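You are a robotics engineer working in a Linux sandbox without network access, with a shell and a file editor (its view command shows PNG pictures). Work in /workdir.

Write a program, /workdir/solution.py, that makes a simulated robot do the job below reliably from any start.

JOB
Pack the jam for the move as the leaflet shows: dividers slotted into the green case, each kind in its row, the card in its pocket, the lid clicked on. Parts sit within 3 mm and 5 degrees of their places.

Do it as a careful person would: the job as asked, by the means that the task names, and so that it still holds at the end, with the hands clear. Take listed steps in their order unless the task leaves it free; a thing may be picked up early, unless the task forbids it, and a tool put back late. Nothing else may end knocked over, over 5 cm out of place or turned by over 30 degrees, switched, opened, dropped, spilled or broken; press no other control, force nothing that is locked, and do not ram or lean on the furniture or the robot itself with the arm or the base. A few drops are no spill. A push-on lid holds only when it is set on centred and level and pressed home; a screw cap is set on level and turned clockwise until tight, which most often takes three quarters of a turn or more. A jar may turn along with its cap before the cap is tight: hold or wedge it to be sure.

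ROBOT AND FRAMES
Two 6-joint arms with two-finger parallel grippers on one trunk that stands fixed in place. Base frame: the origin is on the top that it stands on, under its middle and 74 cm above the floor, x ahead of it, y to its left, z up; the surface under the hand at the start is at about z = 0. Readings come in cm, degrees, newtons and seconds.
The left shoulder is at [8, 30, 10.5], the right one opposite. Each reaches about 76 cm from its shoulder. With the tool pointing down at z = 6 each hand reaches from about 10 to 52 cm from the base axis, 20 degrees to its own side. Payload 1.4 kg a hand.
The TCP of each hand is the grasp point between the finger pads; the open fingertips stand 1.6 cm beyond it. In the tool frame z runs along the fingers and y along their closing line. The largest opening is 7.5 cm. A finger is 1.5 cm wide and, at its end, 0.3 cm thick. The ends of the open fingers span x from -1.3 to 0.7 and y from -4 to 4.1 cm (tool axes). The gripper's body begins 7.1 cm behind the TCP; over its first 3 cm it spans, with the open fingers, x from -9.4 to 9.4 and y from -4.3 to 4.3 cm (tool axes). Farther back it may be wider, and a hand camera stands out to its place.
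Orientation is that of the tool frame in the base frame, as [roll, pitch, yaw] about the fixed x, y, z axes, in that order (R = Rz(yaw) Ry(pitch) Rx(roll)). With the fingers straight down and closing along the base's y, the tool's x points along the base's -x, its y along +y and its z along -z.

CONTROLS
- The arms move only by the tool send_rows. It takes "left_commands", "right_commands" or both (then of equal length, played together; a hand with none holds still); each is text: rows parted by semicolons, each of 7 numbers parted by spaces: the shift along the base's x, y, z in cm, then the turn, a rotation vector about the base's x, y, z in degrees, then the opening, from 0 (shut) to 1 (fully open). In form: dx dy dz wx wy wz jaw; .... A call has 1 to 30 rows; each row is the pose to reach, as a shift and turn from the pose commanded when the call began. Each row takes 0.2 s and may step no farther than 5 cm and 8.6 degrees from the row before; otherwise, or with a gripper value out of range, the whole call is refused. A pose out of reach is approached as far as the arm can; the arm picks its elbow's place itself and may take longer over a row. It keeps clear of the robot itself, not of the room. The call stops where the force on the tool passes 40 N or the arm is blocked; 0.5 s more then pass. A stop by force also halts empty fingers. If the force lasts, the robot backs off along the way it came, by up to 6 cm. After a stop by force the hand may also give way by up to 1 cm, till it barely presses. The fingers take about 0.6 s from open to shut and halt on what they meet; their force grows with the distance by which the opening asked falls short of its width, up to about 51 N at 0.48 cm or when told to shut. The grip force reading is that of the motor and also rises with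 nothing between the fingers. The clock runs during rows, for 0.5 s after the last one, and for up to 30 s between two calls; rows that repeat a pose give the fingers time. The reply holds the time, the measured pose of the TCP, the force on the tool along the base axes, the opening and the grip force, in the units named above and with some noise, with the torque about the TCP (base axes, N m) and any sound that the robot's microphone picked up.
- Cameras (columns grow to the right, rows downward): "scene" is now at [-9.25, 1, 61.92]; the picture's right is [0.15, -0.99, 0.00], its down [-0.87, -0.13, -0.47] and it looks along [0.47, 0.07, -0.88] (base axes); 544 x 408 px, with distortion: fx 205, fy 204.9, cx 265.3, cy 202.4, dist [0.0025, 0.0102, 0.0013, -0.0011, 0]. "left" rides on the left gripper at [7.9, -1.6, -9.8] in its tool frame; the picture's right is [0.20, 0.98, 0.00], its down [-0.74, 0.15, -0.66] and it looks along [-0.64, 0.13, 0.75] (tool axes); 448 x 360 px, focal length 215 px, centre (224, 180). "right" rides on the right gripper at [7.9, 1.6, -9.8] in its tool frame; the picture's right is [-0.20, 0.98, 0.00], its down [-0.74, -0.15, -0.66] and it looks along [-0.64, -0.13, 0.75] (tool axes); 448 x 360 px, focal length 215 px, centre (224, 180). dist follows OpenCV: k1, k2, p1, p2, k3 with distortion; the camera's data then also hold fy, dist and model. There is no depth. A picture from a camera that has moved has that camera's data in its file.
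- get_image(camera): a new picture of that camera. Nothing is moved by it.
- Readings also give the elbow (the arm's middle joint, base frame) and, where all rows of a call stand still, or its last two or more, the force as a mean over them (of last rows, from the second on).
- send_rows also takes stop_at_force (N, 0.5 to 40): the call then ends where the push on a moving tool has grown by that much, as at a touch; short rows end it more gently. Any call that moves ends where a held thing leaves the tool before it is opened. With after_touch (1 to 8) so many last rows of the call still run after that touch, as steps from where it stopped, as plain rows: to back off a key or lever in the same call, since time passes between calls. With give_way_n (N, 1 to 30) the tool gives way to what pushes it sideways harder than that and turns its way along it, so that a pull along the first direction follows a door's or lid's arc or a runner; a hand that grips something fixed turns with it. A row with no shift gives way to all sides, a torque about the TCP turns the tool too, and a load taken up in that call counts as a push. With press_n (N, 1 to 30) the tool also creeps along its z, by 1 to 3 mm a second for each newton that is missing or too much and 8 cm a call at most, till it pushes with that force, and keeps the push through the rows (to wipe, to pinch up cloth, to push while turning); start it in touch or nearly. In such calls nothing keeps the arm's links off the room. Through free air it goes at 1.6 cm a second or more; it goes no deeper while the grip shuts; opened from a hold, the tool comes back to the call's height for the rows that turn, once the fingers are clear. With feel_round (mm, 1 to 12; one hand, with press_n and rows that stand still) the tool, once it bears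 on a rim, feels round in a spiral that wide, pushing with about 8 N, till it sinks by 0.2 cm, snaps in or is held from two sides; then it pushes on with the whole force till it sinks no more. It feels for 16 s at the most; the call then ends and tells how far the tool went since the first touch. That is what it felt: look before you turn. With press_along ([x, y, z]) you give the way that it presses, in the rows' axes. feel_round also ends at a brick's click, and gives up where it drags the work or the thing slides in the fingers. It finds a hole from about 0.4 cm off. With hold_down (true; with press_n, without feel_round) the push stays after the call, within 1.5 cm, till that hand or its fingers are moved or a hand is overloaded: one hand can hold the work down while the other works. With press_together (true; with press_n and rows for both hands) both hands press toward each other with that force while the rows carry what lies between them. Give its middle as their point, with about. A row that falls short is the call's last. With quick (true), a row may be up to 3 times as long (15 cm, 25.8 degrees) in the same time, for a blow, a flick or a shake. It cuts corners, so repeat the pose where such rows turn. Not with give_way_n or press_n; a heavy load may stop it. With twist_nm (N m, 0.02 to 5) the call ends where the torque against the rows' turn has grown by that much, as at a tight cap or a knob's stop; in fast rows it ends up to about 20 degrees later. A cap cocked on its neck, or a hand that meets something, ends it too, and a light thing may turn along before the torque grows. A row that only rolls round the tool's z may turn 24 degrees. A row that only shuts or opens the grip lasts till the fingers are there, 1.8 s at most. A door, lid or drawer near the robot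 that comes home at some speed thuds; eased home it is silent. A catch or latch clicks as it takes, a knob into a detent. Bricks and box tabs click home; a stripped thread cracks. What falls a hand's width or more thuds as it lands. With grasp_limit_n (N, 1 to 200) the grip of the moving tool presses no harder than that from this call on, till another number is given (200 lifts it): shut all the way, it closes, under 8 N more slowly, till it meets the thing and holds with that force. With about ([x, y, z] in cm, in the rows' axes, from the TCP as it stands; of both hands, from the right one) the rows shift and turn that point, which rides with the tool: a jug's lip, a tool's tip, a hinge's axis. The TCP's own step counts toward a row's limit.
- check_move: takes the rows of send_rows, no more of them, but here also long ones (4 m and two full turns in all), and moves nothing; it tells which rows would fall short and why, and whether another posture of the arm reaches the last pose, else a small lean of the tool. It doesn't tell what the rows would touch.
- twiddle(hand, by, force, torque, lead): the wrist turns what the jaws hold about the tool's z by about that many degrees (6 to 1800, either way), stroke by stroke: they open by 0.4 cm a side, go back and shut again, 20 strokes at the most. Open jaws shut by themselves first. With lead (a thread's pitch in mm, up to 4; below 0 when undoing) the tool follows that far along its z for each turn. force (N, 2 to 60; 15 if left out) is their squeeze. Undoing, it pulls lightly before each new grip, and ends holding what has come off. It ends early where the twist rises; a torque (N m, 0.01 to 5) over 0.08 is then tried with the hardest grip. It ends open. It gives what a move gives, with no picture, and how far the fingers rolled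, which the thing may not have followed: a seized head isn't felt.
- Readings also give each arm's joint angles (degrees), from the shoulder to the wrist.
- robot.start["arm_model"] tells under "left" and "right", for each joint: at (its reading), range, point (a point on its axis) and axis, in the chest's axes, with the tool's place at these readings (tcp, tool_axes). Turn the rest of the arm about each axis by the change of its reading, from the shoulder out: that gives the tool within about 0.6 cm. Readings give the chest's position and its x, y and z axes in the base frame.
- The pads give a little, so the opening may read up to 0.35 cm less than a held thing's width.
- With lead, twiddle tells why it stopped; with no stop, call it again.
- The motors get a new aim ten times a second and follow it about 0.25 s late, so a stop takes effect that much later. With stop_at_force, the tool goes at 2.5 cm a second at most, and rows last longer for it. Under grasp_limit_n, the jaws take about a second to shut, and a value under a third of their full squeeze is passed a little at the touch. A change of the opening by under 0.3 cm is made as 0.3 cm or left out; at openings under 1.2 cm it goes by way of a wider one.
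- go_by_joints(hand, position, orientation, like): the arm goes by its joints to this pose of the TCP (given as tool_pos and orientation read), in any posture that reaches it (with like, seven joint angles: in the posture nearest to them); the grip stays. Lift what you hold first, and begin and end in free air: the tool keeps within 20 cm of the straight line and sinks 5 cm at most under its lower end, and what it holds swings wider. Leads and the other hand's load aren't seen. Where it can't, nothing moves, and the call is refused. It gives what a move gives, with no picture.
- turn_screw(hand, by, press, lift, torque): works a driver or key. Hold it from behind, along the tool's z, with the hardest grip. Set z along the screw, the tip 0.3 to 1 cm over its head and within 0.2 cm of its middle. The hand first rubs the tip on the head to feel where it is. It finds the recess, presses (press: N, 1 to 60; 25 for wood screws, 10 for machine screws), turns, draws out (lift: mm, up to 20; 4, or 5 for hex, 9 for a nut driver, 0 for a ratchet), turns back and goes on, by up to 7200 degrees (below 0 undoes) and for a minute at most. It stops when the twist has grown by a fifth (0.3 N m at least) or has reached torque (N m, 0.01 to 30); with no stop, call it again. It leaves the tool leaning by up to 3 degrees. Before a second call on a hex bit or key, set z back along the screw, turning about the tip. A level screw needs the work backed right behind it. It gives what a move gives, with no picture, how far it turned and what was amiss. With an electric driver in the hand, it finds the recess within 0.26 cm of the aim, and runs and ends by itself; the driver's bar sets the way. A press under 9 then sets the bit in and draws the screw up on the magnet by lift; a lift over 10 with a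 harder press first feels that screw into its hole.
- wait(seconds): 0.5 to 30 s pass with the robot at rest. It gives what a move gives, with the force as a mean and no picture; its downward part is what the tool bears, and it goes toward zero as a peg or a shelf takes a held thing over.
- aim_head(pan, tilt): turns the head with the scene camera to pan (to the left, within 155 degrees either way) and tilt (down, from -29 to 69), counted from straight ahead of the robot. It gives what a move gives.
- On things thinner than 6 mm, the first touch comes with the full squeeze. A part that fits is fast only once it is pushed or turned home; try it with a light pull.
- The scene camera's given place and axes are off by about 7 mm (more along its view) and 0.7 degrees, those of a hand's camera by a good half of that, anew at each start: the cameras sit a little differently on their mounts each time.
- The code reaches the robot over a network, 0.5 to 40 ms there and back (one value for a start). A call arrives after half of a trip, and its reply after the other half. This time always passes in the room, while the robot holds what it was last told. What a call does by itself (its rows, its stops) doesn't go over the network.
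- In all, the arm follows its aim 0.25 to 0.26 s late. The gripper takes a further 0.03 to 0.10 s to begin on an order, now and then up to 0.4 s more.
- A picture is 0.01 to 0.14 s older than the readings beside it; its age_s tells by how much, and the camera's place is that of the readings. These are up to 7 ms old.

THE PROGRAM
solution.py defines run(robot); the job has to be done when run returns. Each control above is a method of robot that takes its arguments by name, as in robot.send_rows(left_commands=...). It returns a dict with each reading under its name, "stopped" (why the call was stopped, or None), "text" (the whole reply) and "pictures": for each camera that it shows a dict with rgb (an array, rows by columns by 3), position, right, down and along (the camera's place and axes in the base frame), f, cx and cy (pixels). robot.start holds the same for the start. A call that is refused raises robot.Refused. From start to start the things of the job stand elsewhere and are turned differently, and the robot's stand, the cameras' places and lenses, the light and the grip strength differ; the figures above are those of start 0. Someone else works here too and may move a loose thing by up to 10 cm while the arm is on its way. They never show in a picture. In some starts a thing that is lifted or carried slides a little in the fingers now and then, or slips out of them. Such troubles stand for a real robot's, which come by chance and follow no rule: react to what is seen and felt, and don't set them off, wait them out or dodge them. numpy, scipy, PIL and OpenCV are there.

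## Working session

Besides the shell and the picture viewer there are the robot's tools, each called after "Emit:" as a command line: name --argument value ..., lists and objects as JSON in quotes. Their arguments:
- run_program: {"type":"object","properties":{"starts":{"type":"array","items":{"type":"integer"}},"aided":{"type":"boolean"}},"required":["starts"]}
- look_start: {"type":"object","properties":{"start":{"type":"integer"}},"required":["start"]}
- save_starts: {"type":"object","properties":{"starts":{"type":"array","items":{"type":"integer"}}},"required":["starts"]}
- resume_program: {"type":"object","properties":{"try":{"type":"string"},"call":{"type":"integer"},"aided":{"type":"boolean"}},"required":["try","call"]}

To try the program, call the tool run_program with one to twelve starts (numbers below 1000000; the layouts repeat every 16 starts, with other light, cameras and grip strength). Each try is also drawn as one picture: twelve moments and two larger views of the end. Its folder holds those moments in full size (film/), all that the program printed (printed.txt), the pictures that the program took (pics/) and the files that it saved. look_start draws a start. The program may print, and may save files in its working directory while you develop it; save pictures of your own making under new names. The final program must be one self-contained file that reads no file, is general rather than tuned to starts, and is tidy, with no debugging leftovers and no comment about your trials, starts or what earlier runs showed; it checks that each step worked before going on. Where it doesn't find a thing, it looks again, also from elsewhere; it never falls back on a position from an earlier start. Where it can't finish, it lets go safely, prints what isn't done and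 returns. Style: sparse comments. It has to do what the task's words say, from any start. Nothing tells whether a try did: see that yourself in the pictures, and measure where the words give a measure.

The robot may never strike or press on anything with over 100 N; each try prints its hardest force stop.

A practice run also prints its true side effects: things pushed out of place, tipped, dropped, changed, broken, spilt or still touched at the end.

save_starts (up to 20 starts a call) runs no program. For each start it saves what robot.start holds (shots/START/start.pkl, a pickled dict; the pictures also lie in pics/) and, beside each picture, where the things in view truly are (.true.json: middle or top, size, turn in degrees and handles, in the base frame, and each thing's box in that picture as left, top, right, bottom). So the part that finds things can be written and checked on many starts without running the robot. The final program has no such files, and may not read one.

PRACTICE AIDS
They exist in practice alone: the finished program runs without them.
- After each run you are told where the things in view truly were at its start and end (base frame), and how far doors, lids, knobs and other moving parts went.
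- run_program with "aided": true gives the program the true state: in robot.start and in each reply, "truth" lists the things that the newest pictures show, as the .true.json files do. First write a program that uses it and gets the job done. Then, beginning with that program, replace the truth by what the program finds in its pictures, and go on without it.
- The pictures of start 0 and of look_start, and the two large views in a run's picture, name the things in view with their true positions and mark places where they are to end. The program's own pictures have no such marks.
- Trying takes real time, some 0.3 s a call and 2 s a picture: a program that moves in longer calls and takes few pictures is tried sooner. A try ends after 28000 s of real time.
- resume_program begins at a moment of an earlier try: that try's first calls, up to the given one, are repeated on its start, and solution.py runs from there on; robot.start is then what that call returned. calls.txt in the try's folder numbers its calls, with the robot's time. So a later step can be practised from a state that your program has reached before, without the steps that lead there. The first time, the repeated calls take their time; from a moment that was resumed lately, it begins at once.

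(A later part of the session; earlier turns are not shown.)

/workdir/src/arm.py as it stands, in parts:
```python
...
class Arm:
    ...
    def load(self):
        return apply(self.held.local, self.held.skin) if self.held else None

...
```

```bash
cd /workdir && sed -n 700,900p src/job.py; for s in 101 117; do echo == $s; grep -E "^(PLAN| MISFIT| DONE| REVIEW|SHORT|TROUBLE|DROP|REALIGN)" runs/048_start$s/debug.txt | grep -vE "divider|card|lid" | cut -c1-170 | tail -75; done
```

```text
        arm.send(rest, np.linspace(-force, 0, 5))
        height = self.lid.T[2, 3]
        arm.send(rest, np.linspace(2, 5, 5))
        held = self.lid.T[2, 3] - height < 0.45
        arm.send(rest)
        if not held:
            raise Trouble('the lid does not click on')

    # The job

    def pass_on(self, arm, sites):
        """Puts the load in a site; if its grip is unfit for that, on the table or into the other hand."""
        thing = arm.held
        costs = [self.rate_put(arm, thing, site, True).min() for site in sites]
        if thing.ready and np.isfinite(min(costs)):
            return self.put(arm, sites[np.argmin(costs)])
        stopover = thing not in self.plates and self.stopover_for_load(arm, sites)
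        return self.put(arm, stopover) if stopover else self.hand_over(arm, sites)

    def bring(self, things, sites):
        """Takes one of the things one step toward one of the sites."""
        for thing in things:
            if thing.carrier in self.arms:
                return self.pass_on(thing.carrier, sites)
        for thing in things:
            if thing.carrier is Table:
                return self.rescue(thing)
        for thing, site in itertools.product(things, sites):
            if thing.carrier is self.case and np.allclose(thing.local, site.local, atol=0.1):
                arm = self.onlooker(self.case.xy)
                arm.travel(self.view(arm, self.case.xy, *self.VIEWS[0]))
                return self.check_seat(arm, thing, site)
        plan = self.plan(things, sites)
        if plan[0] > 9 and not things[0].carrier:
            self.look_around()
            plan = min(self.plan(things, sites), self.relay(things, sites), key=lambda p: p[0])
        if np.isinf(plan[0]):
            raise Trouble('no arm can bring the %s' % things[0].name)
        _, arm, thing, site, turn, grip = plan
        self.approach(arm, thing, turn, grip)
        self.take(arm, thing, turn, grip)
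        self.put(arm, site)

    def steps(self):
        case, plates = self.case, self.plates
        places = [flat(0, CELL / 2), flat(0, -CELL / 2), flat(CELL / 2, 0, 90), flat(-CELL / 2, 0, 90)]
        for plate, place in zip(plates, places):
            yield [plate], [Site(case, place @ shift(z=FLOOR), RIM, RIM)]
        yield plates[4:], [Site(case, flat(0, POCKET, 0, FLOOR), 3.1, RIM, -0.15, 13)]
        for name, row in zip(KINDS, (CELL, 0, -CELL)):
            yield ([jar for jar in self.jars if jar.name == name],
                   [Site(case, flat(x, row, 0, FLOOR), RIM, FLOOR + JAR_TOP) for x in (-CELL, 0, CELL)])
        yield [self.lid], [Site(case, flat(0, 0, 0, LID_SEAT), RIM + 0.3, FLOOR + JAR_TOP)]

    def prepare(self):
        for arm in self.arms:
            arm.calibrate_camera()
        before = self.scene_pictures()
        self.find_table(before)
        self.find_case(before)
        for arm in self.arms:
            arm.park()
        pictures = self.calibrate_arms()
        self.head = self.calibrate_head(pictures)
        for pic in before + pictures:
            pic.T = pic.T @ self.head
        self.find_table(pictures)
        self.survey(before + pictures)
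        if not all(thing.known for thing in self.things):
            self.look_around()

    def look_around(self):
        """Finds everything anew; what the parked arms hide is sought with the arms elsewhere."""
        pictures, loose = [], [self.lid] + self.plates + self.jars
        carriers = {self.case} | {plate.carrier for plate in self.plates} & {self.rack}
        for bearing in (100, 45, 0):
            for arm in self.arms:
                with contextlib.suppress(Trouble):
                    self.rise(arm, 9.0 if arm.held else 12.5)
                arm.park(bearing)
            pictures += self.scene_pictures()
            self.survey(pictures)
            if all(thing.known for thing in carriers) and all(thing.known or thing.seen for thing in loose):
                break
        for thing in loose:
            if thing.carrier is self.rack and self.rack.seen and not self.rack.known:
                thing.lose()
            if not thing.known:
                self.locate(thing, pictures)

    def fill(self, things, sites):
        trouble, troubles = None, 0
        for _ in range(10 + 6 * len(sites)):
            free = [site for site in sites if not site.thing]
            if not free or troubles > 4 + len(sites):
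                break
            try:
                if trouble:
                    self.recover(trouble, things)
                loose = [t for t in things if t in self.present() and all(site.thing is not t for site in sites)]
                if not loose or not self.case.known:
                    raise Trouble('the %s is not found' % (self.case if loose else things[0]).name)
                self.bring([t for t in loose if t.carrier is self.case] or loose, free)
                trouble = None
            except Trouble as error:
                trouble, troubles = error, troubles + 1
        if not all(site.thing for site in sites):
            raise trouble or Trouble('the %s does not stay in its place' % things[0].name)

    def recover(self, trouble, things):
        lost = [thing for thing in self.things if thing.carrier is Table]
        if isinstance(trouble, Lost) and trouble.thing is self.rack:
            others = any(plate.carrier is self.rack for plate in self.plates if plate not in things)
            lost += things + [self.rack] * others
        elif isinstance(trouble, Lost):
            lost.append(trouble.thing)
        for thing in lost:
            thing.lose()
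        self.look_around()

    def pack(self, steps):
        self.prepare()
        contents = [site for _, sites in steps[:-1] for site in sites]
        for _ in range(3):
            if not all(site.thing for site in contents):
                for step in steps[:-1]:
                    self.fill(*step)
                self.review(contents)
        for step in steps:
            self.fill(*step)

    def finish(self):
        """Sets down whatever a hand still holds, and clears the hands."""
        for arm in self.arms:
            with contextlib.suppress(Trouble, self.robot.Refused):
                stopover = arm.held and self.stopover_for_load(arm, [])
                if stopover:
                    self.put(arm, stopover)
            with contextlib.suppress(Trouble, self.robot.Refused):
                if arm.held:
                    arm.line(shift(z=-arm.held.bottom) @ arm.T, PAD, 0.5)
                    arm.drop()
                self.rise(arm, 10.0)
                arm.park()


def run(robot):
    packer = Packer(robot)
    steps = list(packer.steps())
    try:
        packer.pack(steps)
    except (Trouble, robot.Refused) as trouble:
        missing = [things[0].name for things, sites in steps for site in sites if not site.thing]
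        print('Stopped: %s. Not in place: %s.' % (trouble, ', '.join(missing)))
    finally:
        packer.finish()
== 101
PLAN 1.5 right peach jar (np.int64(5), np.int64(5)) t=526/547
 MISFIT held peach jar [-0.04 -0.12 -0.    0.    0.01  0.  ] 0.90  | true [ 5.78 -0.27  3.8 ] err [-0.1  -0.18  0.03] yaw 0.0 tilt 1.0/0.3
 MISFIT held peach jar [ 0.03 -0.02 -0.    0.    0.01  0.  ] 0.94  | true [ 5.85 -0.08  3.8 ] err [-0.08 -0.1   0.04] yaw 0.0 tilt 1.0/0.2
 MISFIT peach jar [-0.02 -0.07 -0.    0.01  0.01  0.  ] 0.93  | true [ 5.82 -0.18  3.8 ] err [-0.08 -0.18  0.  ] yaw 0.0 tilt 0.0/0.0
 DONE peach jar [-0.02 -0.06 -0.   -0.02  0.01  0.  ] 0.88  | true [ 5.82 -0.18  3.8 ] err [-0.08 -0.18  0.  ] yaw 0.0 tilt 0.0/0.0
PLAN 0.9 right fig jar (np.int64(1), np.int64(5)) t=572/587
 MISFIT held fig jar [ 0.13 -0.09 -0.   -0.01  0.    0.  ] 0.95  | true [ 0.01 -6.07  3.8 ] err [-0.07 -0.15  0.05] yaw 0.0 tilt 0.0/0.1
 MISFIT held fig jar [-0.04 -0.1  -0.   -0.   -0.02 -0.  ] 0.93  | true [-0.21 -6.1   3.8 ] err [-0.15 -0.16  0.06] yaw 0.0 tilt 0.0/0.2
 MISFIT held fig jar [-0.02 -0.05 -0.   -0.   -0.01 -0.  ] 0.95  | true [-0.18 -6.01  3.8 ] err [-0.13 -0.11  0.06] yaw 0.0 tilt 0.0/0.2
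 MISFIT fig jar [ 0.   -0.08 -0.   -0.   -0.01 -0.  ] 0.93  | true [-0.18 -6.01  3.8 ] err [-0.18 -0.11  0.  ] yaw 0.0 tilt 0.0/0.0
 DONE fig jar [-0.   -0.1  -0.   -0.01 -0.   -0.  ] 0.86  | true [-0.18 -6.01  3.8 ] err [-0.18 -0.11  0.  ] yaw 0.0 tilt 0.0/0.0
PLAN 1.1 right fig jar (np.int64(2), np.int64(6)) t=616/633
 MISFIT held fig jar [-0.05  0.07  0.    0.02  0.02  0.  ] 0.95  | true [-6.  -5.8  3.8] err [-0.08  0.07 -0.05] yaw 0.0 tilt 0.0/0.0
 MISFIT fig jar [-0.07  0.07  0.    0.02  0.02  0.  ] 0.90  | true [-6.  -5.8  3.8] err [-0.1  0.1  0. ] yaw 0.0 tilt 0.0/0.0
 DONE fig jar [-0.04  0.07  0.    0.01  0.    0.  ] 0.91  | true [-6.  -5.8  3.8] err [-0.1  0.1  0. ] yaw 0.0 tilt 0.0/0.0
PLAN 1.7 right fig jar (np.int64(3), np.int64(7)) t=649/668
REALIGN 503 right [-0.45 -0.07  0.48 -0.37  0.38 -0.02] [-0.01  0.01  0.1   0.02 -0.04  0.07]
 MISFIT held fig jar [0.15 0.   0.   0.01 0.01 0.  ] 0.68  | true [ 5.8  -6.06  3.8 ] err [-0.11 -0.05 -0.11] yaw 0.0 tilt 0.0/0.1
 MISFIT held fig jar [-0.08  0.01  0.    0.01  0.   -0.  ] 0.78  | true [ 5.61 -6.    3.8 ] err [-0.15 -0.04 -0.07] yaw 0.0 tilt 0.0/0.1
 MISFIT fig jar [-0.09  0.03  0.    0.01  0.   -0.  ] 0.77  | true [ 5.61 -6.    3.8 ] err [-0.29 -0.1   0.  ] yaw 0.0 tilt 0.0/0.0
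 DONE fig jar [-0.12 -0.01  0.   -0.01  0.01 -0.  ] 0.95  | true [ 5.61 -6.    3.8 ] err [-0.29 -0.1   0.  ] yaw 0.0 tilt 0.0/0.0
 REVIEW 538 cherry jar [-0.11  0.08 -0.   -0.01 -0.    0.  ] 0.89  | true [-5.96  5.96  3.8 ] err [0.02 0.01 0.  ] yaw 0.0 tilt 0.0/0.0
 REVIEW 538 cherry jar [-0.09  0.08 -0.   -0.01  0.    0.  ] 0.93  | true [-0.08  5.95  3.8 ] err [ 0.01 -0.01  0.  ] yaw 0.0 tilt 0.0/0.0
 REVIEW 538 cherry jar [ 0.07  0.08 -0.   -0.02  0.01  0.  ] 0.99  | true [5.99 5.87 3.8 ] err [-0.01 -0.08  0.  ] yaw 0.0 tilt 0.0/0.0
 REVIEW 538 peach jar [-0.03  0.15 -0.   -0.01 -0.01  0.  ] 0.97  | true [-5.95  0.18  3.8 ] err [-0.04  0.06  0.  ] yaw 0.0 tilt 0.0/0.0
 REVIEW 538 peach jar [ 0.   -0.09 -0.   -0.01  0.01  0.  ] 0.99  | true [-0.04 -0.06  3.8 ] err [-0.06  0.03  0.  ] yaw 0.0 tilt 0.0/0.0
 REVIEW 538 peach jar [-0.02 -0.06 -0.   -0.02  0.   -0.  ] 0.96  | true [ 5.82 -0.18  3.8 ] err [-0.07 -0.12  0.  ] yaw 0.0 tilt 0.0/0.0
 REVIEW 538 fig jar [-0.01  0.05 -0.    0.01 -0.01 -0.  ] 0.92  | true [-6.  -5.8  3.8] err [-0.06  0.03 -0.  ] yaw 0.0 tilt 0.0/0.0
 REVIEW 538 fig jar [ 0.01 -0.14  0.   -0.    0.    0.  ] 1.00  | true [-0.18 -6.01  3.8 ] err [-0.18 -0.01  0.  ] yaw 0.0 tilt 0.0/0.0
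 REVIEW 538 fig jar [-0.17 -0.05 -0.    0.01  0.    0.  ] 0.83  | true [ 5.61 -6.    3.8 ] err [-0.18 -0.09 -0.  ] yaw 0.0 tilt 0.0/0.0
 REVIEW 540 cherry jar [-0.07  0.08 -0.   -0.01 -0.    0.  ] 0.96  | true [-5.96  5.96  3.8 ] err [0.02 0.01 0.  ] yaw 0.0 tilt 0.0/0.0
 REVIEW 540 cherry jar [-0.08  0.06 -0.   -0.02 -0.01 -0.  ] 0.93  | true [-0.08  5.95  3.8 ] err [ 0.01 -0.01  0.  ] yaw 0.0 tilt 0.0/0.0
 REVIEW 540 cherry jar [ 0.15  0.   -0.   -0.01  0.01  0.  ] 0.77  | true [5.99 5.87 3.8 ] err [-0.01 -0.08  0.  ] yaw 0.0 tilt 0.0/0.0
 REVIEW 540 peach jar [-0.01  0.15  0.    0.    0.   -0.  ] 0.98  | true [-5.95  0.18  3.8 ] err [-0.04  0.06  0.  ] yaw 0.0 tilt 0.0/0.0
 REVIEW 540 peach jar [ 0.02 -0.1  -0.   -0.02 -0.    0.  ] 1.00  | true [-0.04 -0.06  3.8 ] err [-0.06  0.03  0.  ] yaw 0.0 tilt 0.0/0.0
 REVIEW 540 peach jar [-0.01 -0.1  -0.    0.   -0.    0.  ] 1.00  | true [ 5.82 -0.18  3.8 ] err [-0.07 -0.12  0.  ] yaw 0.0 tilt 0.0/0.0
 REVIEW 540 fig jar [-0.02  0.06 -0.   -0.   -0.    0.  ] 0.96  | true [-6.  -5.8  3.8] err [-0.06  0.03 -0.  ] yaw 0.0 tilt 0.0/0.0
 REVIEW 540 fig jar [ 0.01 -0.11 -0.    0.01 -0.   -0.  ] 1.00  | true [-0.18 -6.01  3.8 ] err [-0.18 -0.01  0.  ] yaw 0.0 tilt 0.0/0.0
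 REVIEW 540 fig jar [0. 0. 0. 0. 0. 0.] 0.00  | true [ 5.61 -6.    3.8 ] err [-0.18 -0.09 -0.  ] yaw 0.0 tilt 0.0/0.0
 REVIEW 542 cherry jar [ 0.03  0.02  0.   -0.    0.   -0.  ] 0.50  | true [-5.96  5.96  3.8 ] err [0.02 0.01 0.  ] yaw 0.0 tilt 0.0/0.0
 REVIEW 542 cherry jar [-0.1   0.08 -0.   -0.02 -0.   -0.  ] 0.93  | true [-0.08  5.95  3.8 ] err [ 0.01 -0.01  0.  ] yaw 0.0 tilt 0.0/0.0
 REVIEW 542 cherry jar [ 0.11  0.07 -0.   -0.04  0.    0.  ] 0.84  | true [5.99 5.87 3.8 ] err [-0.01 -0.08  0.  ] yaw 0.0 tilt 0.0/0.0
 REVIEW 542 peach jar [-0.    0.22 -0.    0.    0.    0.  ] 0.79  | true [-5.95  0.18  3.8 ] err [-0.04  0.06  0.  ] yaw 0.0 tilt 0.0/0.0
 REVIEW 542 peach jar [-0.03 -0.06 -0.   -0.01  0.   -0.  ] 0.98  | true [-0.04 -0.06  3.8 ] err [-0.06  0.03  0.  ] yaw 0.0 tilt 0.0/0.0
 REVIEW 542 peach jar [-0.04 -0.02 -0.   -0.03 -0.   -0.  ] 0.92  | true [ 5.82 -0.18  3.8 ] err [-0.07 -0.12  0.  ] yaw 0.0 tilt 0.0/0.0
 REVIEW 542 fig jar [-0.02  0.09 -0.   -0.01 -0.01 -0.  ] 0.98  | true [-6.  -5.8  3.8] err [-0.06  0.03 -0.  ] yaw 0.0 tilt 0.0/0.0
 REVIEW 542 fig jar [-0.03 -0.07 -0.   -0.   -0.02 -0.  ] 0.98  | true [-0.18 -6.01  3.8 ] err [-0.18 -0.01  0.  ] yaw 0.0 tilt 0.0/0.0
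 REVIEW 542 fig jar [-0.2   0.01 -0.   -0.01 -0.01 -0.  ] 0.83  | true [ 5.61 -6.    3.8 ] err [-0.18 -0.09 -0.  ] yaw 0.0 tilt 0.0/0.0
 REVIEW 544 cherry jar [-0.08  0.05 -0.   -0.02 -0.02 -0.  ] 0.97  | true [-5.96  5.96  3.8 ] err [0.02 0.01 0.  ] yaw 0.0 tilt 0.0/0.0
 REVIEW 544 cherry jar [-0.09  0.03 -0.   -0.01 -0.01 -0.  ] 0.72  | true [-0.08  5.95  3.8 ] err [ 0.01 -0.01  0.  ] yaw 0.0 tilt 0.0/0.0
 REVIEW 544 cherry jar [ 0.1   0.01 -0.   -0.03  0.01  0.  ] 0.79  | true [5.99 5.87 3.8 ] err [-0.01 -0.08  0.  ] yaw 0.0 tilt 0.0/0.0
 REVIEW 544 peach jar [-0.03  0.09  0.   -0.   -0.   -0.  ] 1.00  | true [-5.95  0.18  3.8 ] err [-0.04  0.06  0.  ] yaw 0.0 tilt 0.0/0.0
 REVIEW 544 peach jar [ 0.03  0.3   0.   -0.    0.    0.  ] 0.50  | true [-0.04 -0.06  3.8 ] err [-0.06  0.03  0.  ] yaw 0.0 tilt 0.0/0.0
 REVIEW 544 peach jar [-0.32  0.36  0.   -0.   -0.    0.  ] 0.50  | true [ 5.82 -0.18  3.8 ] err [-0.07 -0.12  0.  ] yaw 0.0 tilt 0.0/0.0
 REVIEW 544 fig jar [0. 0. 0. 0. 0. 0.] 0.00  | true [-6.  -5.8  3.8] err [-0.06  0.03 -0.  ] yaw 0.0 tilt 0.0/0.0
 REVIEW 544 fig jar [0. 0. 0. 0. 0. 0.] 0.00  | true [-0.18 -6.01  3.8 ] err [-0.18 -0.01  0.  ] yaw 0.0 tilt 0.0/0.0
 REVIEW 544 fig jar [0. 0. 0. 0. 0. 0.] 0.00  | true [ 5.61 -6.    3.8 ] err [-0.18 -0.09 -0.  ] yaw 0.0 tilt 0.0/0.0
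 REVIEW 546 cherry jar [-0.11  0.09  0.   -0.   -0.    0.  ] 0.89  | true [-5.96  5.96  3.8 ] err [0.02 0.01 0.  ] yaw 0.0 tilt 0.0/0.0
 REVIEW 546 cherry jar [-0.1   0.14 -0.   -0.02 -0.01 -0.  ] 0.93  | true [-0.08  5.95  3.8 ] err [ 0.01 -0.01  0.  ] yaw 0.0 tilt 0.0/0.0
 REVIEW 546 cherry jar [ 0.05  0.02  0.   -0.    0.    0.  ] 0.75  | true [5.99 5.87 3.8 ] err [-0.01 -0.08  0.  ] yaw 0.0 tilt 0.0/0.0
 REVIEW 546 peach jar [-0.02  0.2  -0.   -0.    0.    0.  ] 0.96  | true [-5.95  0.18  3.8 ] err [-0.04  0.06  0.  ] yaw 0.0 tilt 0.0/0.0
 REVIEW 546 peach jar [-0.   -0.05 -0.   -0.02 -0.    0.  ] 0.96  | true [-0.04 -0.06  3.8 ] err [-0.06  0.03  0.  ] yaw 0.0 tilt 0.0/0.0
 REVIEW 546 peach jar [-0.02 -0.04 -0.   -0.01  0.01 -0.  ] 0.94  | true [ 5.82 -0.18  3.8 ] err [-0.07 -0.12  0.  ] yaw 0.0 tilt 0.0/0.0
 REVIEW 546 fig jar [-0.02  0.07 -0.   -0.   -0.    0.  ] 0.95  | true [-6.  -5.8  3.8] err [-0.06  0.03 -0.  ] yaw 0.0 tilt 0.0/0.0
 REVIEW 546 fig jar [-0.02 -0.15 -0.   -0.01  0.    0.  ] 0.83  | true [-0.18 -6.01  3.8 ] err [-0.18 -0.01  0.  ] yaw 0.0 tilt 0.0/0.0
 REVIEW 546 fig jar [-0.18 -0.01 -0.   -0.01 -0.   -0.  ] 0.77  | true [ 5.61 -6.    3.8 ] err [-0.18 -0.09 -0.  ] yaw 0.0 tilt 0.0/0.0
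 REVIEW 548 cherry jar [-0.08  0.05 -0.   -0.01 -0.01 -0.  ] 0.79  | true [-5.96  5.96  3.8 ] err [0.02 0.01 0.  ] yaw 0.0 tilt 0.0/0.0
 REVIEW 548 cherry jar [-0.02  0.1  -0.   -0.    0.01  0.  ] 0.74  | true [-0.08  5.95  3.8 ] err [ 0.01 -0.01  0.  ] yaw 0.0 tilt 0.0/0.0
 REVIEW 548 cherry jar [ 0.1   0.07 -0.   -0.02  0.02 -0.  ] 0.96  | true [5.99 5.87 3.8 ] err [-0.01 -0.08  0.  ] yaw 0.0 tilt 0.0/0.0
 REVIEW 548 peach jar [-0.03  0.12  0.   -0.    0.   -0.  ] 1.00  | true [-5.95  0.18  3.8 ] err [-0.04  0.06  0.  ] yaw 0.0 tilt 0.0/0.0
 REVIEW 548 peach jar [-0.01 -0.1  -0.   -0.01  0.01 -0.  ] 0.95  | true [-0.04 -0.06  3.8 ] err [-0.06  0.03  0.  ] yaw 0.0 tilt 0.0/0.0
 REVIEW 548 peach jar [-0.03 -0.06 -0.    0.01  0.02  0.  ] 0.93  | true [ 5.82 -0.18  3.8 ] err [-0.07 -0.12  0.  ] yaw 0.0 tilt 0.0/0.0
 REVIEW 548 fig jar [0. 0. 0. 0. 0. 0.] 0.00  | true [-6.  -5.8  3.8] err [-0.06  0.03 -0.  ] yaw 0.0 tilt 0.0/0.0
 REVIEW 548 fig jar [-0.03 -0.12  0.    0.01 -0.    0.  ] 0.97  | true [-0.18 -6.01  3.8 ] err [-0.18 -0.01  0.  ] yaw 0.0 tilt 0.0/0.0
 REVIEW 548 fig jar [-0.18 -0.01 -0.    0.01  0.02  0.  ] 0.97  | true [ 5.61 -6.    3.8 ] err [-0.18 -0.09 -0.  ] yaw 0.0 tilt 0.0/0.0
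== 117
 DONE cherry jar [ 0.    0.02 -0.    0.    0.02  0.  ] 0.93  | true [-0.02  5.82  3.8 ] err [-0.02 -0.08  0.  ] yaw 0.0 tilt 0.0/0.0
PLAN 0.9 right peach jar (np.int64(4), np.int64(5)) t=825/842
 MISFIT held peach jar [0.04 0.07 0.   0.02 0.01 0.  ] 0.95  | true [-0.    0.03  3.8 ] err [-0.04 -0.07  0.  ] yaw 0.0 tilt 0.0/0.4
 MISFIT peach jar [ 0.05  0.1  -0.    0.01  0.02  0.  ] 0.89  | true [-0.    0.03  3.8 ] err [-0.    0.03  0.  ] yaw 0.0 tilt 0.0/0.0
 DONE peach jar [ 0.04  0.1  -0.   -0.02  0.01  0.  ] 0.99  | true [-0.    0.03  3.8 ] err [-0.    0.03  0.  ] yaw 0.0 tilt 0.0/0.0
PLAN 1.1 left peach jar (np.int64(23), np.int64(6)) t=876/888
 MISFIT held peach jar [-0.12 -0.11 -0.   -0.    0.01 -0.  ] 0.86  | true [-6.17 -0.17  3.8 ] err [-0.19 -0.03  0.03] yaw 0.0 tilt 1.0/0.1
 MISFIT held peach jar [-0.08  0.13  0.    0.   -0.01  0.  ] 0.87  | true [-6.17  0.14  3.8 ] err [-0.23  0.04  0.01] yaw 0.0 tilt 1.0/0.2
 MISFIT held peach jar [-0.02 -0.14  0.    0.01 -0.    0.  ] 0.82  | true [-6.07 -0.2   3.8 ] err [-0.21 -0.08  0.04] yaw 0.0 tilt 1.0/0.3
 MISFIT held peach jar [-0.11  0.02  0.   -0.   -0.01 -0.  ] 0.88  | true [-6.2   0.05  3.8 ] err [-0.25  0.03  0.02] yaw 0.0 tilt 1.0/0.4
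 MISFIT peach jar [-0.06  0.09 -0.   -0.01  0.02 -0.  ] 0.86  | true [-6.11  0.02  3.8 ] err [-0.21  0.02  0.  ] yaw 0.0 tilt 0.0/0.0
 DONE peach jar [-0.14  0.06 -0.   -0.    0.03  0.  ] 0.94  | true [-6.11  0.02  3.8 ] err [-0.21  0.02  0.  ] yaw 0.0 tilt 0.0/0.0
PLAN 1.4 right peach jar (np.int64(6), np.int64(6)) t=943/954
 MISFIT held peach jar [-0.   -0.06  0.    0.02  0.    0.  ] 0.91  | true [ 5.82 -0.18  3.8 ] err [-0.05 -0.12  0.03] yaw 0.0 tilt 0.0/0.1
 MISFIT peach jar [-0.02 -0.1  -0.    0.01  0.02  0.  ] 0.87  | true [ 5.78 -0.27  3.8 ] err [-0.12 -0.27  0.  ] yaw 0.0 tilt 0.0/0.0
 DONE peach jar [-0.04 -0.11 -0.   -0.02  0.    0.  ] 0.99  | true [ 5.78 -0.27  3.8 ] err [-0.12 -0.27  0.  ] yaw 0.0 tilt 0.0/0.0
PLAN 0.9 right fig jar (np.int64(0), np.int64(5)) t=992/994
REALIGN 639 right [ 0.17  0.46  0.33  0.24 -0.47  0.21] [ 0.1  -0.09 -0.3  -0.1   0.1  -0.1 ]
 MISFIT held fig jar [ 0.05 -0.   -0.   -0.01 -0.   -0.  ] 0.93  | true [-0.05 -5.94  3.8 ] err [-0.1  -0.08  0.04] yaw 0.0 tilt 0.0/0.2
 MISFIT fig jar [ 0.09 -0.04 -0.   -0.02  0.   -0.  ] 0.91  | true [ 0.04 -5.98  3.8 ] err [ 0.04 -0.08  0.  ] yaw 0.0 tilt 0.0/0.0
 DONE fig jar [ 0.08 -0.04 -0.   -0.02 -0.   -0.  ] 0.96  | true [ 0.04 -5.98  3.8 ] err [ 0.04 -0.08  0.  ] yaw 0.0 tilt 0.0/0.0
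PLAN 1.1 right fig jar (np.int64(2), np.int64(6)) t=1033/1032
 MISFIT held fig jar [ 0.11 -0.02  0.    0.    0.01  0.  ] 0.83  | true [-5.94 -5.93  3.8 ] err [-0.12 -0.03  0.01] yaw 0.0 tilt 0.0/0.1
 MISFIT fig jar [ 0.11 -0.03 -0.    0.01  0.02  0.  ] 0.87  | true [-5.94 -5.93  3.8 ] err [-0.04 -0.03  0.  ] yaw 0.0 tilt 0.0/0.0
 DONE fig jar [ 0.11 -0.05 -0.   -0.01  0.01  0.  ] 0.90  | true [-5.94 -5.93  3.8 ] err [-0.04 -0.03  0.  ] yaw 0.0 tilt 0.0/0.0
PLAN 1.8 right fig jar (np.int64(2), np.int64(7)) t=1072/1071
REALIGN 707 right [-0.69 -0.18  0.45  0.02  0.52  0.19] [ 0.06 -0.05  0.32  0.49 -0.13 -0.25]
 MISFIT held fig jar [ 0.02 -0.01 -0.   -0.01  0.01  0.  ] 0.71  | true [ 5.67 -6.12  3.8 ] err [-0.2  -0.19 -0.01] yaw 0.0 tilt 0.0/0.4
 MISFIT fig jar [-0.03 -0.06 -0.    0.01  0.01  0.  ] 0.70  | true [ 5.67 -6.12  3.8 ] err [-0.23 -0.22  0.  ] yaw 0.0 tilt 0.0/0.0
 DONE fig jar [-0.11 -0.09 -0.   -0.02  0.01  0.  ] 0.93  | true [ 5.67 -6.12  3.8 ] err [-0.23 -0.22  0.  ] yaw 0.0 tilt 0.0/0.0
 REVIEW 741 cherry jar [-0.09  0.07 -0.   -0.01  0.    0.  ] 0.93  | true [-5.96  5.96  3.8 ] err [-0.01  0.01  0.  ] yaw 0.0 tilt 0.0/0.0
 REVIEW 741 cherry jar [ 0.02  0.03 -0.   -0.02  0.    0.  ] 0.92  | true [-0.02  5.82  3.8 ] err [-0.02 -0.1   0.  ] yaw 0.0 tilt 0.0/0.0
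 REVIEW 741 cherry jar [-0.08  0.14 -0.   -0.02  0.   -0.  ] 0.99  | true [5.9 5.9 3.8] err [ 0.05 -0.11  0.  ] yaw 0.0 tilt 0.0/0.0
 REVIEW 741 peach jar [-0.18  0.06 -0.   -0.02 -0.    0.  ] 0.99  | true [-6.11  0.02  3.8 ] err [-0.07 -0.04  0.  ] yaw 0.0 tilt 0.0/0.0
 REVIEW 741 peach jar [ 0.04  0.11 -0.   -0.02  0.01  0.  ] 0.99  | true [-0.    0.03  3.8 ] err [-0.04 -0.07  0.  ] yaw 0.0 tilt 0.0/0.0
 REVIEW 741 peach jar [-0.01 -0.09 -0.   -0.02  0.   -0.  ] 0.95  | true [ 5.78 -0.27  3.8 ] err [-0.08 -0.17  0.  ] yaw 0.0 tilt 0.0/0.0
 REVIEW 741 fig jar [ 0.11 -0.03 -0.   -0.    0.   -0.  ] 0.86  | true [-5.94 -5.93  3.8 ] err [-0.15  0.02  0.  ] yaw 0.0 tilt 0.0/0.0
 REVIEW 741 fig jar [ 0.12 -0.04 -0.    0.01  0.    0.  ] 0.82  | true [ 0.04 -5.98  3.8 ] err [-0.04 -0.04  0.  ] yaw 0.0 tilt 0.0/0.0
 REVIEW 741 fig jar [-0.12 -0.09 -0.    0.    0.    0.  ] 0.73  | true [ 5.67 -6.12  3.8 ] err [-0.12 -0.14  0.  ] yaw 0.0 tilt 0.0/0.0
 REVIEW 743 cherry jar [-0.09  0.05 -0.   -0.01 -0.01  0.  ] 0.98  | true [-5.96  5.96  3.8 ] err [-0.01  0.01  0.  ] yaw 0.0 tilt 0.0/0.0
 REVIEW 743 cherry jar [-0.01  0.01 -0.   -0.02 -0.01 -0.  ] 0.95  | true [-0.02  5.82  3.8 ] err [-0.02 -0.1   0.  ] yaw 0.0 tilt 0.0/0.0
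 REVIEW 743 cherry jar [-0.09  0.07 -0.   -0.02  0.01  0.  ] 0.70  | true [5.9 5.9 3.8] err [ 0.05 -0.11  0.  ] yaw 0.0 tilt 0.0/0.0
 REVIEW 743 peach jar [-0.18  0.05 -0.   -0.   -0.   -0.  ] 0.98  | true [-6.11  0.02  3.8 ] err [-0.07 -0.04  0.  ] yaw 0.0 tilt 0.0/0.0
 REVIEW 743 peach jar [ 0.04  0.1  -0.   -0.02  0.    0.  ] 1.00  | true [-0.    0.03  3.8 ] err [-0.04 -0.07  0.  ] yaw 0.0 tilt 0.0/0.0
 REVIEW 743 peach jar [-0.02 -0.11 -0.   -0.   -0.   -0.  ] 1.00  | true [ 5.78 -0.27  3.8 ] err [-0.08 -0.17  0.  ] yaw 0.0 tilt 0.0/0.0
 REVIEW 743 fig jar [ 0.1  -0.04 -0.   -0.    0.   -0.  ] 0.99  | true [-5.94 -5.93  3.8 ] err [-0.15  0.02  0.  ] yaw 0.0 tilt 0.0/0.0
 REVIEW 743 fig jar [ 0.11 -0.03 -0.    0.01 -0.   -0.  ] 0.97  | true [ 0.04 -5.98  3.8 ] err [-0.04 -0.04  0.  ] yaw 0.0 tilt 0.0/0.0
 REVIEW 743 fig jar [0. 0. 0. 0. 0. 0.] 0.00  | true [ 5.67 -6.12  3.8 ] err [-0.12 -0.14  0.  ] yaw 0.0 tilt 0.0/0.0
 REVIEW 745 cherry jar [-0.1   0.06 -0.   -0.02 -0.01  0.  ] 0.99  | true [-5.96  5.96  3.8 ] err [-0.01  0.01  0.  ] yaw 0.0 tilt 0.0/0.0
 REVIEW 745 cherry jar [ 0.01  0.01 -0.   -0.01 -0.01 -0.  ] 0.84  | true [-0.02  5.82  3.8 ] err [-0.02 -0.1   0.  ] yaw 0.0 tilt 0.0/0.0
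 REVIEW 745 cherry jar [-0.05  0.1  -0.   -0.03 -0.   -0.  ] 0.85  | true [5.9 5.9 3.8] err [ 0.05 -0.11  0.  ] yaw 0.0 tilt 0.0/0.0
 REVIEW 745 peach jar [-0.19  0.02  0.    0.   -0.   -0.  ] 1.00  | true [-6.11  0.02  3.8 ] err [-0.07 -0.04  0.  ] yaw 0.0 tilt 0.0/0.0
 REVIEW 745 peach jar [ 0.03  0.07  0.   -0.    0.   -0.  ] 1.00  | true [-0.    0.03  3.8 ] err [-0.04 -0.07  0.  ] yaw 0.0 tilt 0.0/0.0
 REVIEW 745 peach jar [-0.03 -0.15 -0.    0.   -0.    0.  ] 1.00  | true [ 5.78 -0.27  3.8 ] err [-0.08 -0.17  0.  ] yaw 0.0 tilt 0.0/0.0
 REVIEW 745 fig jar [0. 0. 0. 0. 0. 0.] 0.00  | true [-5.94 -5.93  3.8 ] err [-0.15  0.02  0.  ] yaw 0.0 tilt 0.0/0.0
 REVIEW 745 fig jar [0. 0. 0. 0. 0. 0.] 0.00  | true [ 0.04 -5.98  3.8 ] err [-0.04 -0.04  0.  ] yaw 0.0 tilt 0.0/0.0
 REVIEW 745 fig jar [0. 0. 0. 0. 0. 0.] 0.00  | true [ 5.67 -6.12  3.8 ] err [-0.12 -0.14  0.  ] yaw 0.0 tilt 0.0/0.0
 REVIEW 747 cherry jar [-0.12  0.05  0.    0.   -0.   -0.  ] 0.90  | true [-5.96  5.96  3.8 ] err [-0.01  0.01  0.  ] yaw 0.0 tilt 0.0/0.0
 REVIEW 747 cherry jar [ 0.    0.06 -0.   -0.02 -0.01 -0.  ] 0.88  | true [-0.02  5.82  3.8 ] err [-0.02 -0.1   0.  ] yaw 0.0 tilt 0.0/0.0
 REVIEW 747 cherry jar [-0.07  0.1   0.   -0.   -0.   -0.  ] 1.00  | true [5.9 5.9 3.8] err [ 0.05 -0.11  0.  ] yaw 0.0 tilt 0.0/0.0
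 REVIEW 747 peach jar [-0.17  0.07  0.   -0.01 -0.    0.  ] 0.98  | true [-6.11  0.02  3.8 ] err [-0.07 -0.04  0.  ] yaw 0.0 tilt 0.0/0.0
 REVIEW 747 peach jar [ 0.04  0.13 -0.   -0.02  0.    0.  ] 0.95  | true [-0.    0.03  3.8 ] err [-0.04 -0.07  0.  ] yaw 0.0 tilt 0.0/0.0
 REVIEW 747 peach jar [-0.04 -0.09 -0.   -0.02  0.   -0.  ] 0.98  | true [ 5.78 -0.27  3.8 ] err [-0.08 -0.17  0.  ] yaw 0.0 tilt 0.0/0.0
 REVIEW 747 fig jar [ 0.12 -0.03 -0.   -0.01 -0.   -0.  ] 0.96  | true [-5.94 -5.93  3.8 ] err [-0.15  0.02  0.  ] yaw 0.0 tilt 0.0/0.0
 REVIEW 747 fig jar [ 0.11 -0.05 -0.   -0.01 -0.   -0.  ] 0.91  | true [ 0.04 -5.98  3.8 ] err [-0.04 -0.04  0.  ] yaw 0.0 tilt 0.0/0.0
 REVIEW 747 fig jar [-0.07 -0.11 -0.   -0.01  0.   -0.  ] 0.85  | true [ 5.67 -6.12  3.8 ] err [-0.12 -0.14  0.  ] yaw 0.0 tilt 0.0/0.0
 REVIEW 749 cherry jar [-0.07  0.05 -0.   -0.01 -0.02 -0.  ] 0.79  | true [-5.96  5.96  3.8 ] err [-0.01  0.01  0.  ] yaw 0.0 tilt 0.0/0.0
 REVIEW 749 cherry jar [-0.    0.   -0.   -0.02  0.   -0.  ] 0.84  | true [-0.02  5.82  3.8 ] err [-0.02 -0.1   0.  ] yaw 0.0 tilt 0.0/0.0
 REVIEW 749 cherry jar [-0.03  0.1  -0.   -0.01  0.01 -0.  ] 0.98  | true [5.9 5.9 3.8] err [ 0.05 -0.11  0.  ] yaw 0.0 tilt 0.0/0.0
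 REVIEW 749 peach jar [-0.21  0.04 -0.   -0.   -0.   -0.  ] 1.00  | true [-6.11  0.02  3.8 ] err [-0.07 -0.04  0.  ] yaw 0.0 tilt 0.0/0.0
 REVIEW 749 peach jar [ 0.02  0.1  -0.   -0.    0.01  0.  ] 0.98  | true [-0.    0.03  3.8 ] err [-0.04 -0.07  0.  ] yaw 0.0 tilt 0.0/0.0
 REVIEW 749 peach jar [-0.01 -0.1  -0.    0.01  0.02  0.  ] 0.91  | true [ 5.78 -0.27  3.8 ] err [-0.08 -0.17  0.  ] yaw 0.0 tilt 0.0/0.0
 REVIEW 749 fig jar [0. 0. 0. 0. 0. 0.] 0.00  | true [-5.94 -5.93  3.8 ] err [-0.15  0.02  0.  ] yaw 0.0 tilt 0.0/0.0
 REVIEW 749 fig jar [ 0.08 -0.04 -0.    0.01  0.    0.  ] 0.95  | true [ 0.04 -5.98  3.8 ] err [-0.04 -0.04  0.  ] yaw 0.0 tilt 0.0/0.0
 REVIEW 749 fig jar [-0.08 -0.12 -0.    0.01  0.02  0.  ] 0.97  | true [ 5.67 -6.12  3.8 ] err [-0.12 -0.14  0.  ] yaw 0.0 tilt 0.0/0.0
```

```bash
cd /workdir && python - <<'E'
import pickle,glob
L=pickle.load(open('runs/048_start101/log03.pkl','rb'))
for t in L[-1]['truth'][:4]: print(t)
E
cat > ends/048.txt <<'E'
85: jam [24.5,-16.1,2.6], turned -72; white [27.8,-15.0,2.6], turned -72; blue [25.9,-18.7,2.6], turned -162; white [22.2,-16.8,2.6], turned -72; blue [24.1,-13.1,2.6], turned -162; fragile [15.3,-19.0,3.8], turned -73; cherry [28.9,-8.6,3.8]; cherry [32.3,-19.8,3.8]; cherry [30.7,-14.3,3.8]; peach [26.8,-21.5,3.8]; peach [25.1,-15.9,3.8]; peach [23.3,-10.4,3.8]; fig [21.1,-23.4,3.8]; fig [17.6,-12.1,3.8]; fig [19.3,-17.8,3.8]; clear [25.0,-15.9,7.2], turned -72
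101: jam [24.5,-16.1,2.6], turned -72; white [27.9,-15.0,2.6], turned -72; blue [25.9,-18.6,2.6], turned -162; white [22.2,-16.8,2.6], turned -73; blue [24.1,-13.1,2.6], turned -162; fragile [15.2,-19.0,3.8], turned -73; cherry [28.9,-8.4,3.8]; cherry [32.5,-19.8,3.8]; cherry [30.7,-13.9,3.8]; peach [26.7,-21.5,3.8]; peach [25.0,-15.9,3.8]; peach [23.4,-10.2,3.8]; fig [21.1,-23.1,3.8]; fig [19.3,-17.6,3.8]; fig [17.7,-12.0,3.8]; clear [25.0,-15.9,7.2], turned -73
117: jam [24.5,-16.1,2.6], turned -72; white [27.8,-15.0,2.6], turned -72; blue [26.0,-18.7,2.6], turned -163; white [22.2,-16.8,2.6], turned -73; blue [24.1,-13.1,2.6], turned -163; fragile [15.2,-19.1,3.8], turned -73; cherry [28.9,-8.4,3.8]; cherry [32.5,-19.7,3.8]; cherry [30.6,-14.1,3.8]; peach [26.6,-21.5,3.8]; peach [25.1,-15.9,3.8]; peach [23.2,-10.1,3.8]; fig [21.0,-23.2,3.8]; fig [19.4,-17.8,3.8]; fig [17.6,-12.1,3.8]; clear [25.0,-15.9,7.2], turned -72
133: jam [24.5,-16.1,2.6], turned -72; white [27.9,-15.0,2.6], turned -72; blue [26.0,-18.7,2.6], turned -163; white [22.3,-16.8,2.6], turned -72; blue [24.3,-13.1,2.6], turned -163; fragile [15.2,-19.1,3.8], turned -73; cherry [29.0,-8.4,3.8]; cherry [32.3,-19.7,3.8]; cherry [30.7,-14.1,3.8]; peach [26.8,-21.5,3.8]; peach [25.0,-15.9,3.8]; peach [23.2,-10.1,3.8]; fig [21.2,-23.3,3.8]; fig [19.4,-17.7,3.8]; fig [17.6,-12.0,3.8]; clear [25.1,-15.9,7.2], turned -72
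E
python score.py ends/048.txt; grep -c . runs/048_start101/debug.txt; grep -E "SHORT" runs/048_start*/brief.txt | cut -c1-160; cat runs/048_start117/brief.txt | cut -c1-200 | grep -vE "^(REALIGN|HEARD)" | head -40
```

```text
{'name': 'jam case', 'centre': [24.5, -16.1, 2.6], 'size': [19.2, 20.4, 5.2], 'yaw': -72.0, 'tilt': 0, 'foot_top_z': [0.0, 5.2]}
{'name': 'white divider', 'centre': [27.9, -15.0, 2.6], 'size': [17.2, 0.3, 4.4], 'yaw': -72.0, 'tilt': 0, 'foot_top_z': [0.4, 4.8]}
{'name': 'blue divider', 'centre': [25.9, -18.6, 2.6], 'size': [17.2, 0.3, 4.4], 'yaw': -162.0, 'tilt': 0, 'foot_top_z': [0.4, 4.8]}
{'name': 'white divider', 'centre': [22.2, -16.8, 2.6], 'size': [17.2, 0.3, 4.4], 'yaw': -73.0, 'tilt': 0, 'foot_top_z': [0.4, 4.8]}
85 sites 15 worst cherry 0.16 turn 0.5 | 5 3 1 4 7 9 13 16 5 8 12 11 4 14 3
101 sites 15 worst cherry 0.20 turn 0.5 | 7 8 4 6 5 7 11 20 10 4 16 18 10 8 4
117 sites 15 worst fig 0.24 turn 0.8 | 3 8 1 3 8 10 6 4 23 8 17 24 10 2 2
133 sites 15 worst peach 0.19 turn 0.6 | 2 4 4 12 13 12 18 1 6 7 19 3 5 8 3
758
TROUBLE 265 the cherry jar is not where it was
LOCATED 284 cherry jar (array([36.5,  9.8,  3.4]), array([0., 0., 1.]), None) | true [-1.15 -0.76  0.  ] tilt 0/0
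STOP 298 stopped in row 7 (right hand): the held thing left the tool; the comma
drop from [39.52 -4.95 10.38]
DROP 299 right cherry jar [39.4  -5.05  0.  ] pad [39.29 -5.06 16.6 ]
TROUBLE 299 the cherry jar slipped out of the fingers
LOCATED 331 cherry jar (array([37.8,  5.8,  2.4]), array([0., 1., 0.]), 'table') | true [-1.28 -0.93  0.05] tilt 90/90
RESCUE inf left 0 [0.  0.  6.3] tilt 90
DRAG 331 left [-1.35  2.68] tilt 168
LOCATED 358 cherry jar (array([37. ,  7.6,  2.4]), array([0., 1., 0.]), 'table') | true [-1.08 -0.83 -0.05] tilt 90/90
RESCUE 4.9 left 2 [0. 0. 3.] tilt 128
STOP 372 stopped in row 16 (left hand): the held thing left the tool; the comma
drop from [26.34  9.44 12.01]
DROP 373 left cherry jar [24.32 11.65  0.  ] pad [24.57 11.33 13.38]
TROUBLE 373 the cherry jar slipped out of the fingers
LOCATED 399 cherry jar (array([11.5, -2.2,  2.4]), array([0., 1., 0.]), 'table') | true [-1.51  0.04  0.05] tilt 90/90
RESCUE 4.7 left 2 [0. 0. 3.] tilt 165
HANDOVER 414 0 [-35. -34. 132.  18.   3. -97.] t=688
SLID 652 fig jar [ 0.1  -0.01  0.58 -0.01  0.02  0.  ]
FINAL  w8 b3 w7 b6 f7 cj9 cj1 cj8 pj29 pj3 pj21 fj32 fj9 fj4 c7
```

```bash
cd /workdir && cat src/things.py
```

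```text
# ---------------------------------------------------------------- the things of the job

FLOOR, RIM, CELL, POCKET = 0.4, 5.2, 5.9, -10.27
JAR_TOP, LID_TOP, HANDLE_TOP, LID_SEAT = 6.8, 3.24, 5.6, 4.35
RACK_FLOOR, RACK_TOP = 0.8, 2.2


def frame(inner, outer, z0, z1):
    return [(-outer, outer, inner, outer, z0, z1), (-outer, outer, -outer, -inner, z0, z1),
            (inner, outer, -outer, outer, z0, z1), (-outer, -inner, -outer, outer, z0, z1)]


def plate(length, height, key):
    return Boxes([(-length / 2, length / 2, -0.15, 0.15, 0, height)], key, 0.35, close=hue,
                 crease=lambda p: (p[:, 2] == height) & (np.abs(p[:, 1]) > 0.1))


KINDS = {'cherry jar': red, 'peach jar': yellow, 'fig jar': purple}
SHAPES = {'case': [Boxes(frame(8.7, 8.95, 0, RIM) + frame(8.95, 9.6, 4.05, 4.33) + frame(8.95, 9.19, 4.33, 4.85)
                         + [(-8.95, 8.95, -8.95, 8.95, 0, FLOOR), (-3.6, 3.6, -10.72, -8.95, 0, 2.9)], green,
                         usable=lambda p: p[:, 2] > 0.5,
                         crease=lambda p: (np.abs(p[:, :2]).max(1) < 8.71) & (p[:, 2] > 5))],
          'rack': [Boxes([(-5, 5, -7.5, 7.5, 0, RACK_TOP)], None)],
          'white divider': [plate(17.2, 4.4, pale)], 'blue divider': [plate(17.2, 4.4, blue)],
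          'card': [plate(6.4, 6.8, red)],
          'lid': [Boxes([(-3.52, 3.52, -0.8, 0.8, LID_TOP, HANDLE_TOP)], green, 0.3, close=hue, rounding=0.42),
                  Boxes([(-9.57, 9.57, -9.57, 9.57, 0, LID_TOP)], pale, usable=lambda p: p[:, 2] == LID_TOP,
                        clear=True)],
          **{name: [Round([(2.45, 0, 5.6), (2.25, 5.6, JAR_TOP)], key)] for name, key in KINDS.items()}}

# The room a thing takes: blocks of half length, half width, height and rounding of the plan.
BULK = {'case': [(9.6, 9.6, 4.85, 0), (8.95, 8.95, RIM, 0), (3.6, 10.7, 3, 0)],
        'rack': [(5, 7.5, RACK_TOP, 0)],
        'white divider': [(8.6, 0.15, 4.4, 0)], 'blue divider': [(8.6, 0.15, 4.4, 0)],
        'card': [(3.2, 0.15, 6.8, 0)],
        'lid': [(9.6, 9.6, LID_TOP, 0), (3.5, 0.8, HANDLE_TOP, 0)],
        **dict.fromkeys(KINDS, [(0, 0, 5.7, 2.45), (0, 0, JAR_TOP, 2.25)])}
WEIGHTS = {'lid': 1.8, 'card': 0.1, 'white divider': 0.2, 'blue divider': 0.2, **dict.fromkeys(KINDS, 1.25)}


def skin(block):
    """Points round the foot and the top of a block."""
    a, b, height, radius = block
    if radius:
        plan = spin(2, np.arange(0, 360, 30))[:, :, 0] * radius
    else:
        xs, ys = (np.linspace(-h, h, int(h / 1.2) + 2) for h in (a, b))
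        plan = np.array([(x, y, 0) for x in xs for y in ys if x in xs[[0, -1]] or y in ys[[0, -1]]])
    return np.vstack([plan, plan + UP * height])


def distance(points, T, block):
    a, b, height, radius = block
    p = (points - T[:3, 3]) @ T[:3, :3]
    x, y, z = np.abs(p[..., 0]) - a, np.abs(p[..., 1]) - b, np.abs(p[..., 2] - height / 2) - height / 2
    plan = np.hypot(np.maximum(x, 0), np.maximum(y, 0)) + np.minimum(np.maximum(x, y), 0) - radius
    return np.hypot(np.maximum(plan, 0), np.maximum(z, 0)) + np.minimum(np.maximum(plan, z), 0)


class Belief:
    """One Gaussian over the arms' errors and the places of the things on the table."""

    def __init__(self):
        self.x, self.P = np.zeros(0), np.zeros((0, 0))

    def add(self, mean, sigma):
        slot = len(self.x) + np.arange(len(mean))
        self.x, self.P = np.r_[self.x, mean], np.pad(self.P, (0, len(mean)))
        self.loosen(slot, sigma)
        return slot

    def save(self):
        return self.x.copy(), self.P.copy()

    def restore(self, saved):
        self.x, self.P = saved

    def loosen(self, slot, sigma):
        self.P[slot, slot] += np.square(sigma)

    def fade(self, slot, keep, sigma):
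        self.x[slot] *= keep
        self.P[slot] *= keep
        self.P[:, slot] *= keep
        self.loosen(slot, np.multiply(sigma, np.sqrt(1 - keep ** 2)))

    def update(self, G, prior, fit):
        gain = self.P @ G.T @ np.linalg.inv(prior)
        self.x = self.x + gain @ fit.x
        self.P = self.P - gain @ (prior - fit.cov) @ gain.T
        self.P = (self.P + self.P.T) / 2


class Table:
    name, T = 'table', np.eye(4)


class Thing:
    """Stands on the table, or rides at `local` on a carrier: the rack, the case, a hand, or the Table if askew."""

    def __init__(self, belief, name):
        self.belief, self.name, self.shapes, self.bulk = belief, name, SHAPES[name], BULK[name]
        self.skin, self.hull = skin(self.bulk[0]), np.vstack([skin(block) for block in self.bulk])
        self.middle = UP * self.bulk[-1][2] / 2
        self.slot = belief.add(np.zeros(3), np.ones(3))
        self.carrier, self.local = None, None
        self.known = self.seen = self.ready = False

    @property
    def T(self):
        return self.carrier.T @ self.local if self.carrier else flat(*self.belief.x[self.slot])

    @property
    def xy(self):
        return apply(self.T, self.middle)[:2]

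    @property
    def bottom(self):
        return apply(self.T, self.skin)[:, 2].min()

    def stand(self, spot, sigma):
        self.belief.fade(self.slot, 0.0, sigma)
        self.belief.x[self.slot] = spot[0, 3], spot[1, 3], heading(spot)
        self.carrier, self.known = None, True

    def ride(self, carrier, local):
        self.carrier, self.local, self.known = carrier, local, True

    def lose(self):
        self.stand(flat(*self.xy, heading(self.T)), (3, 3, 20))
        self.known, self.seen = False, True
```

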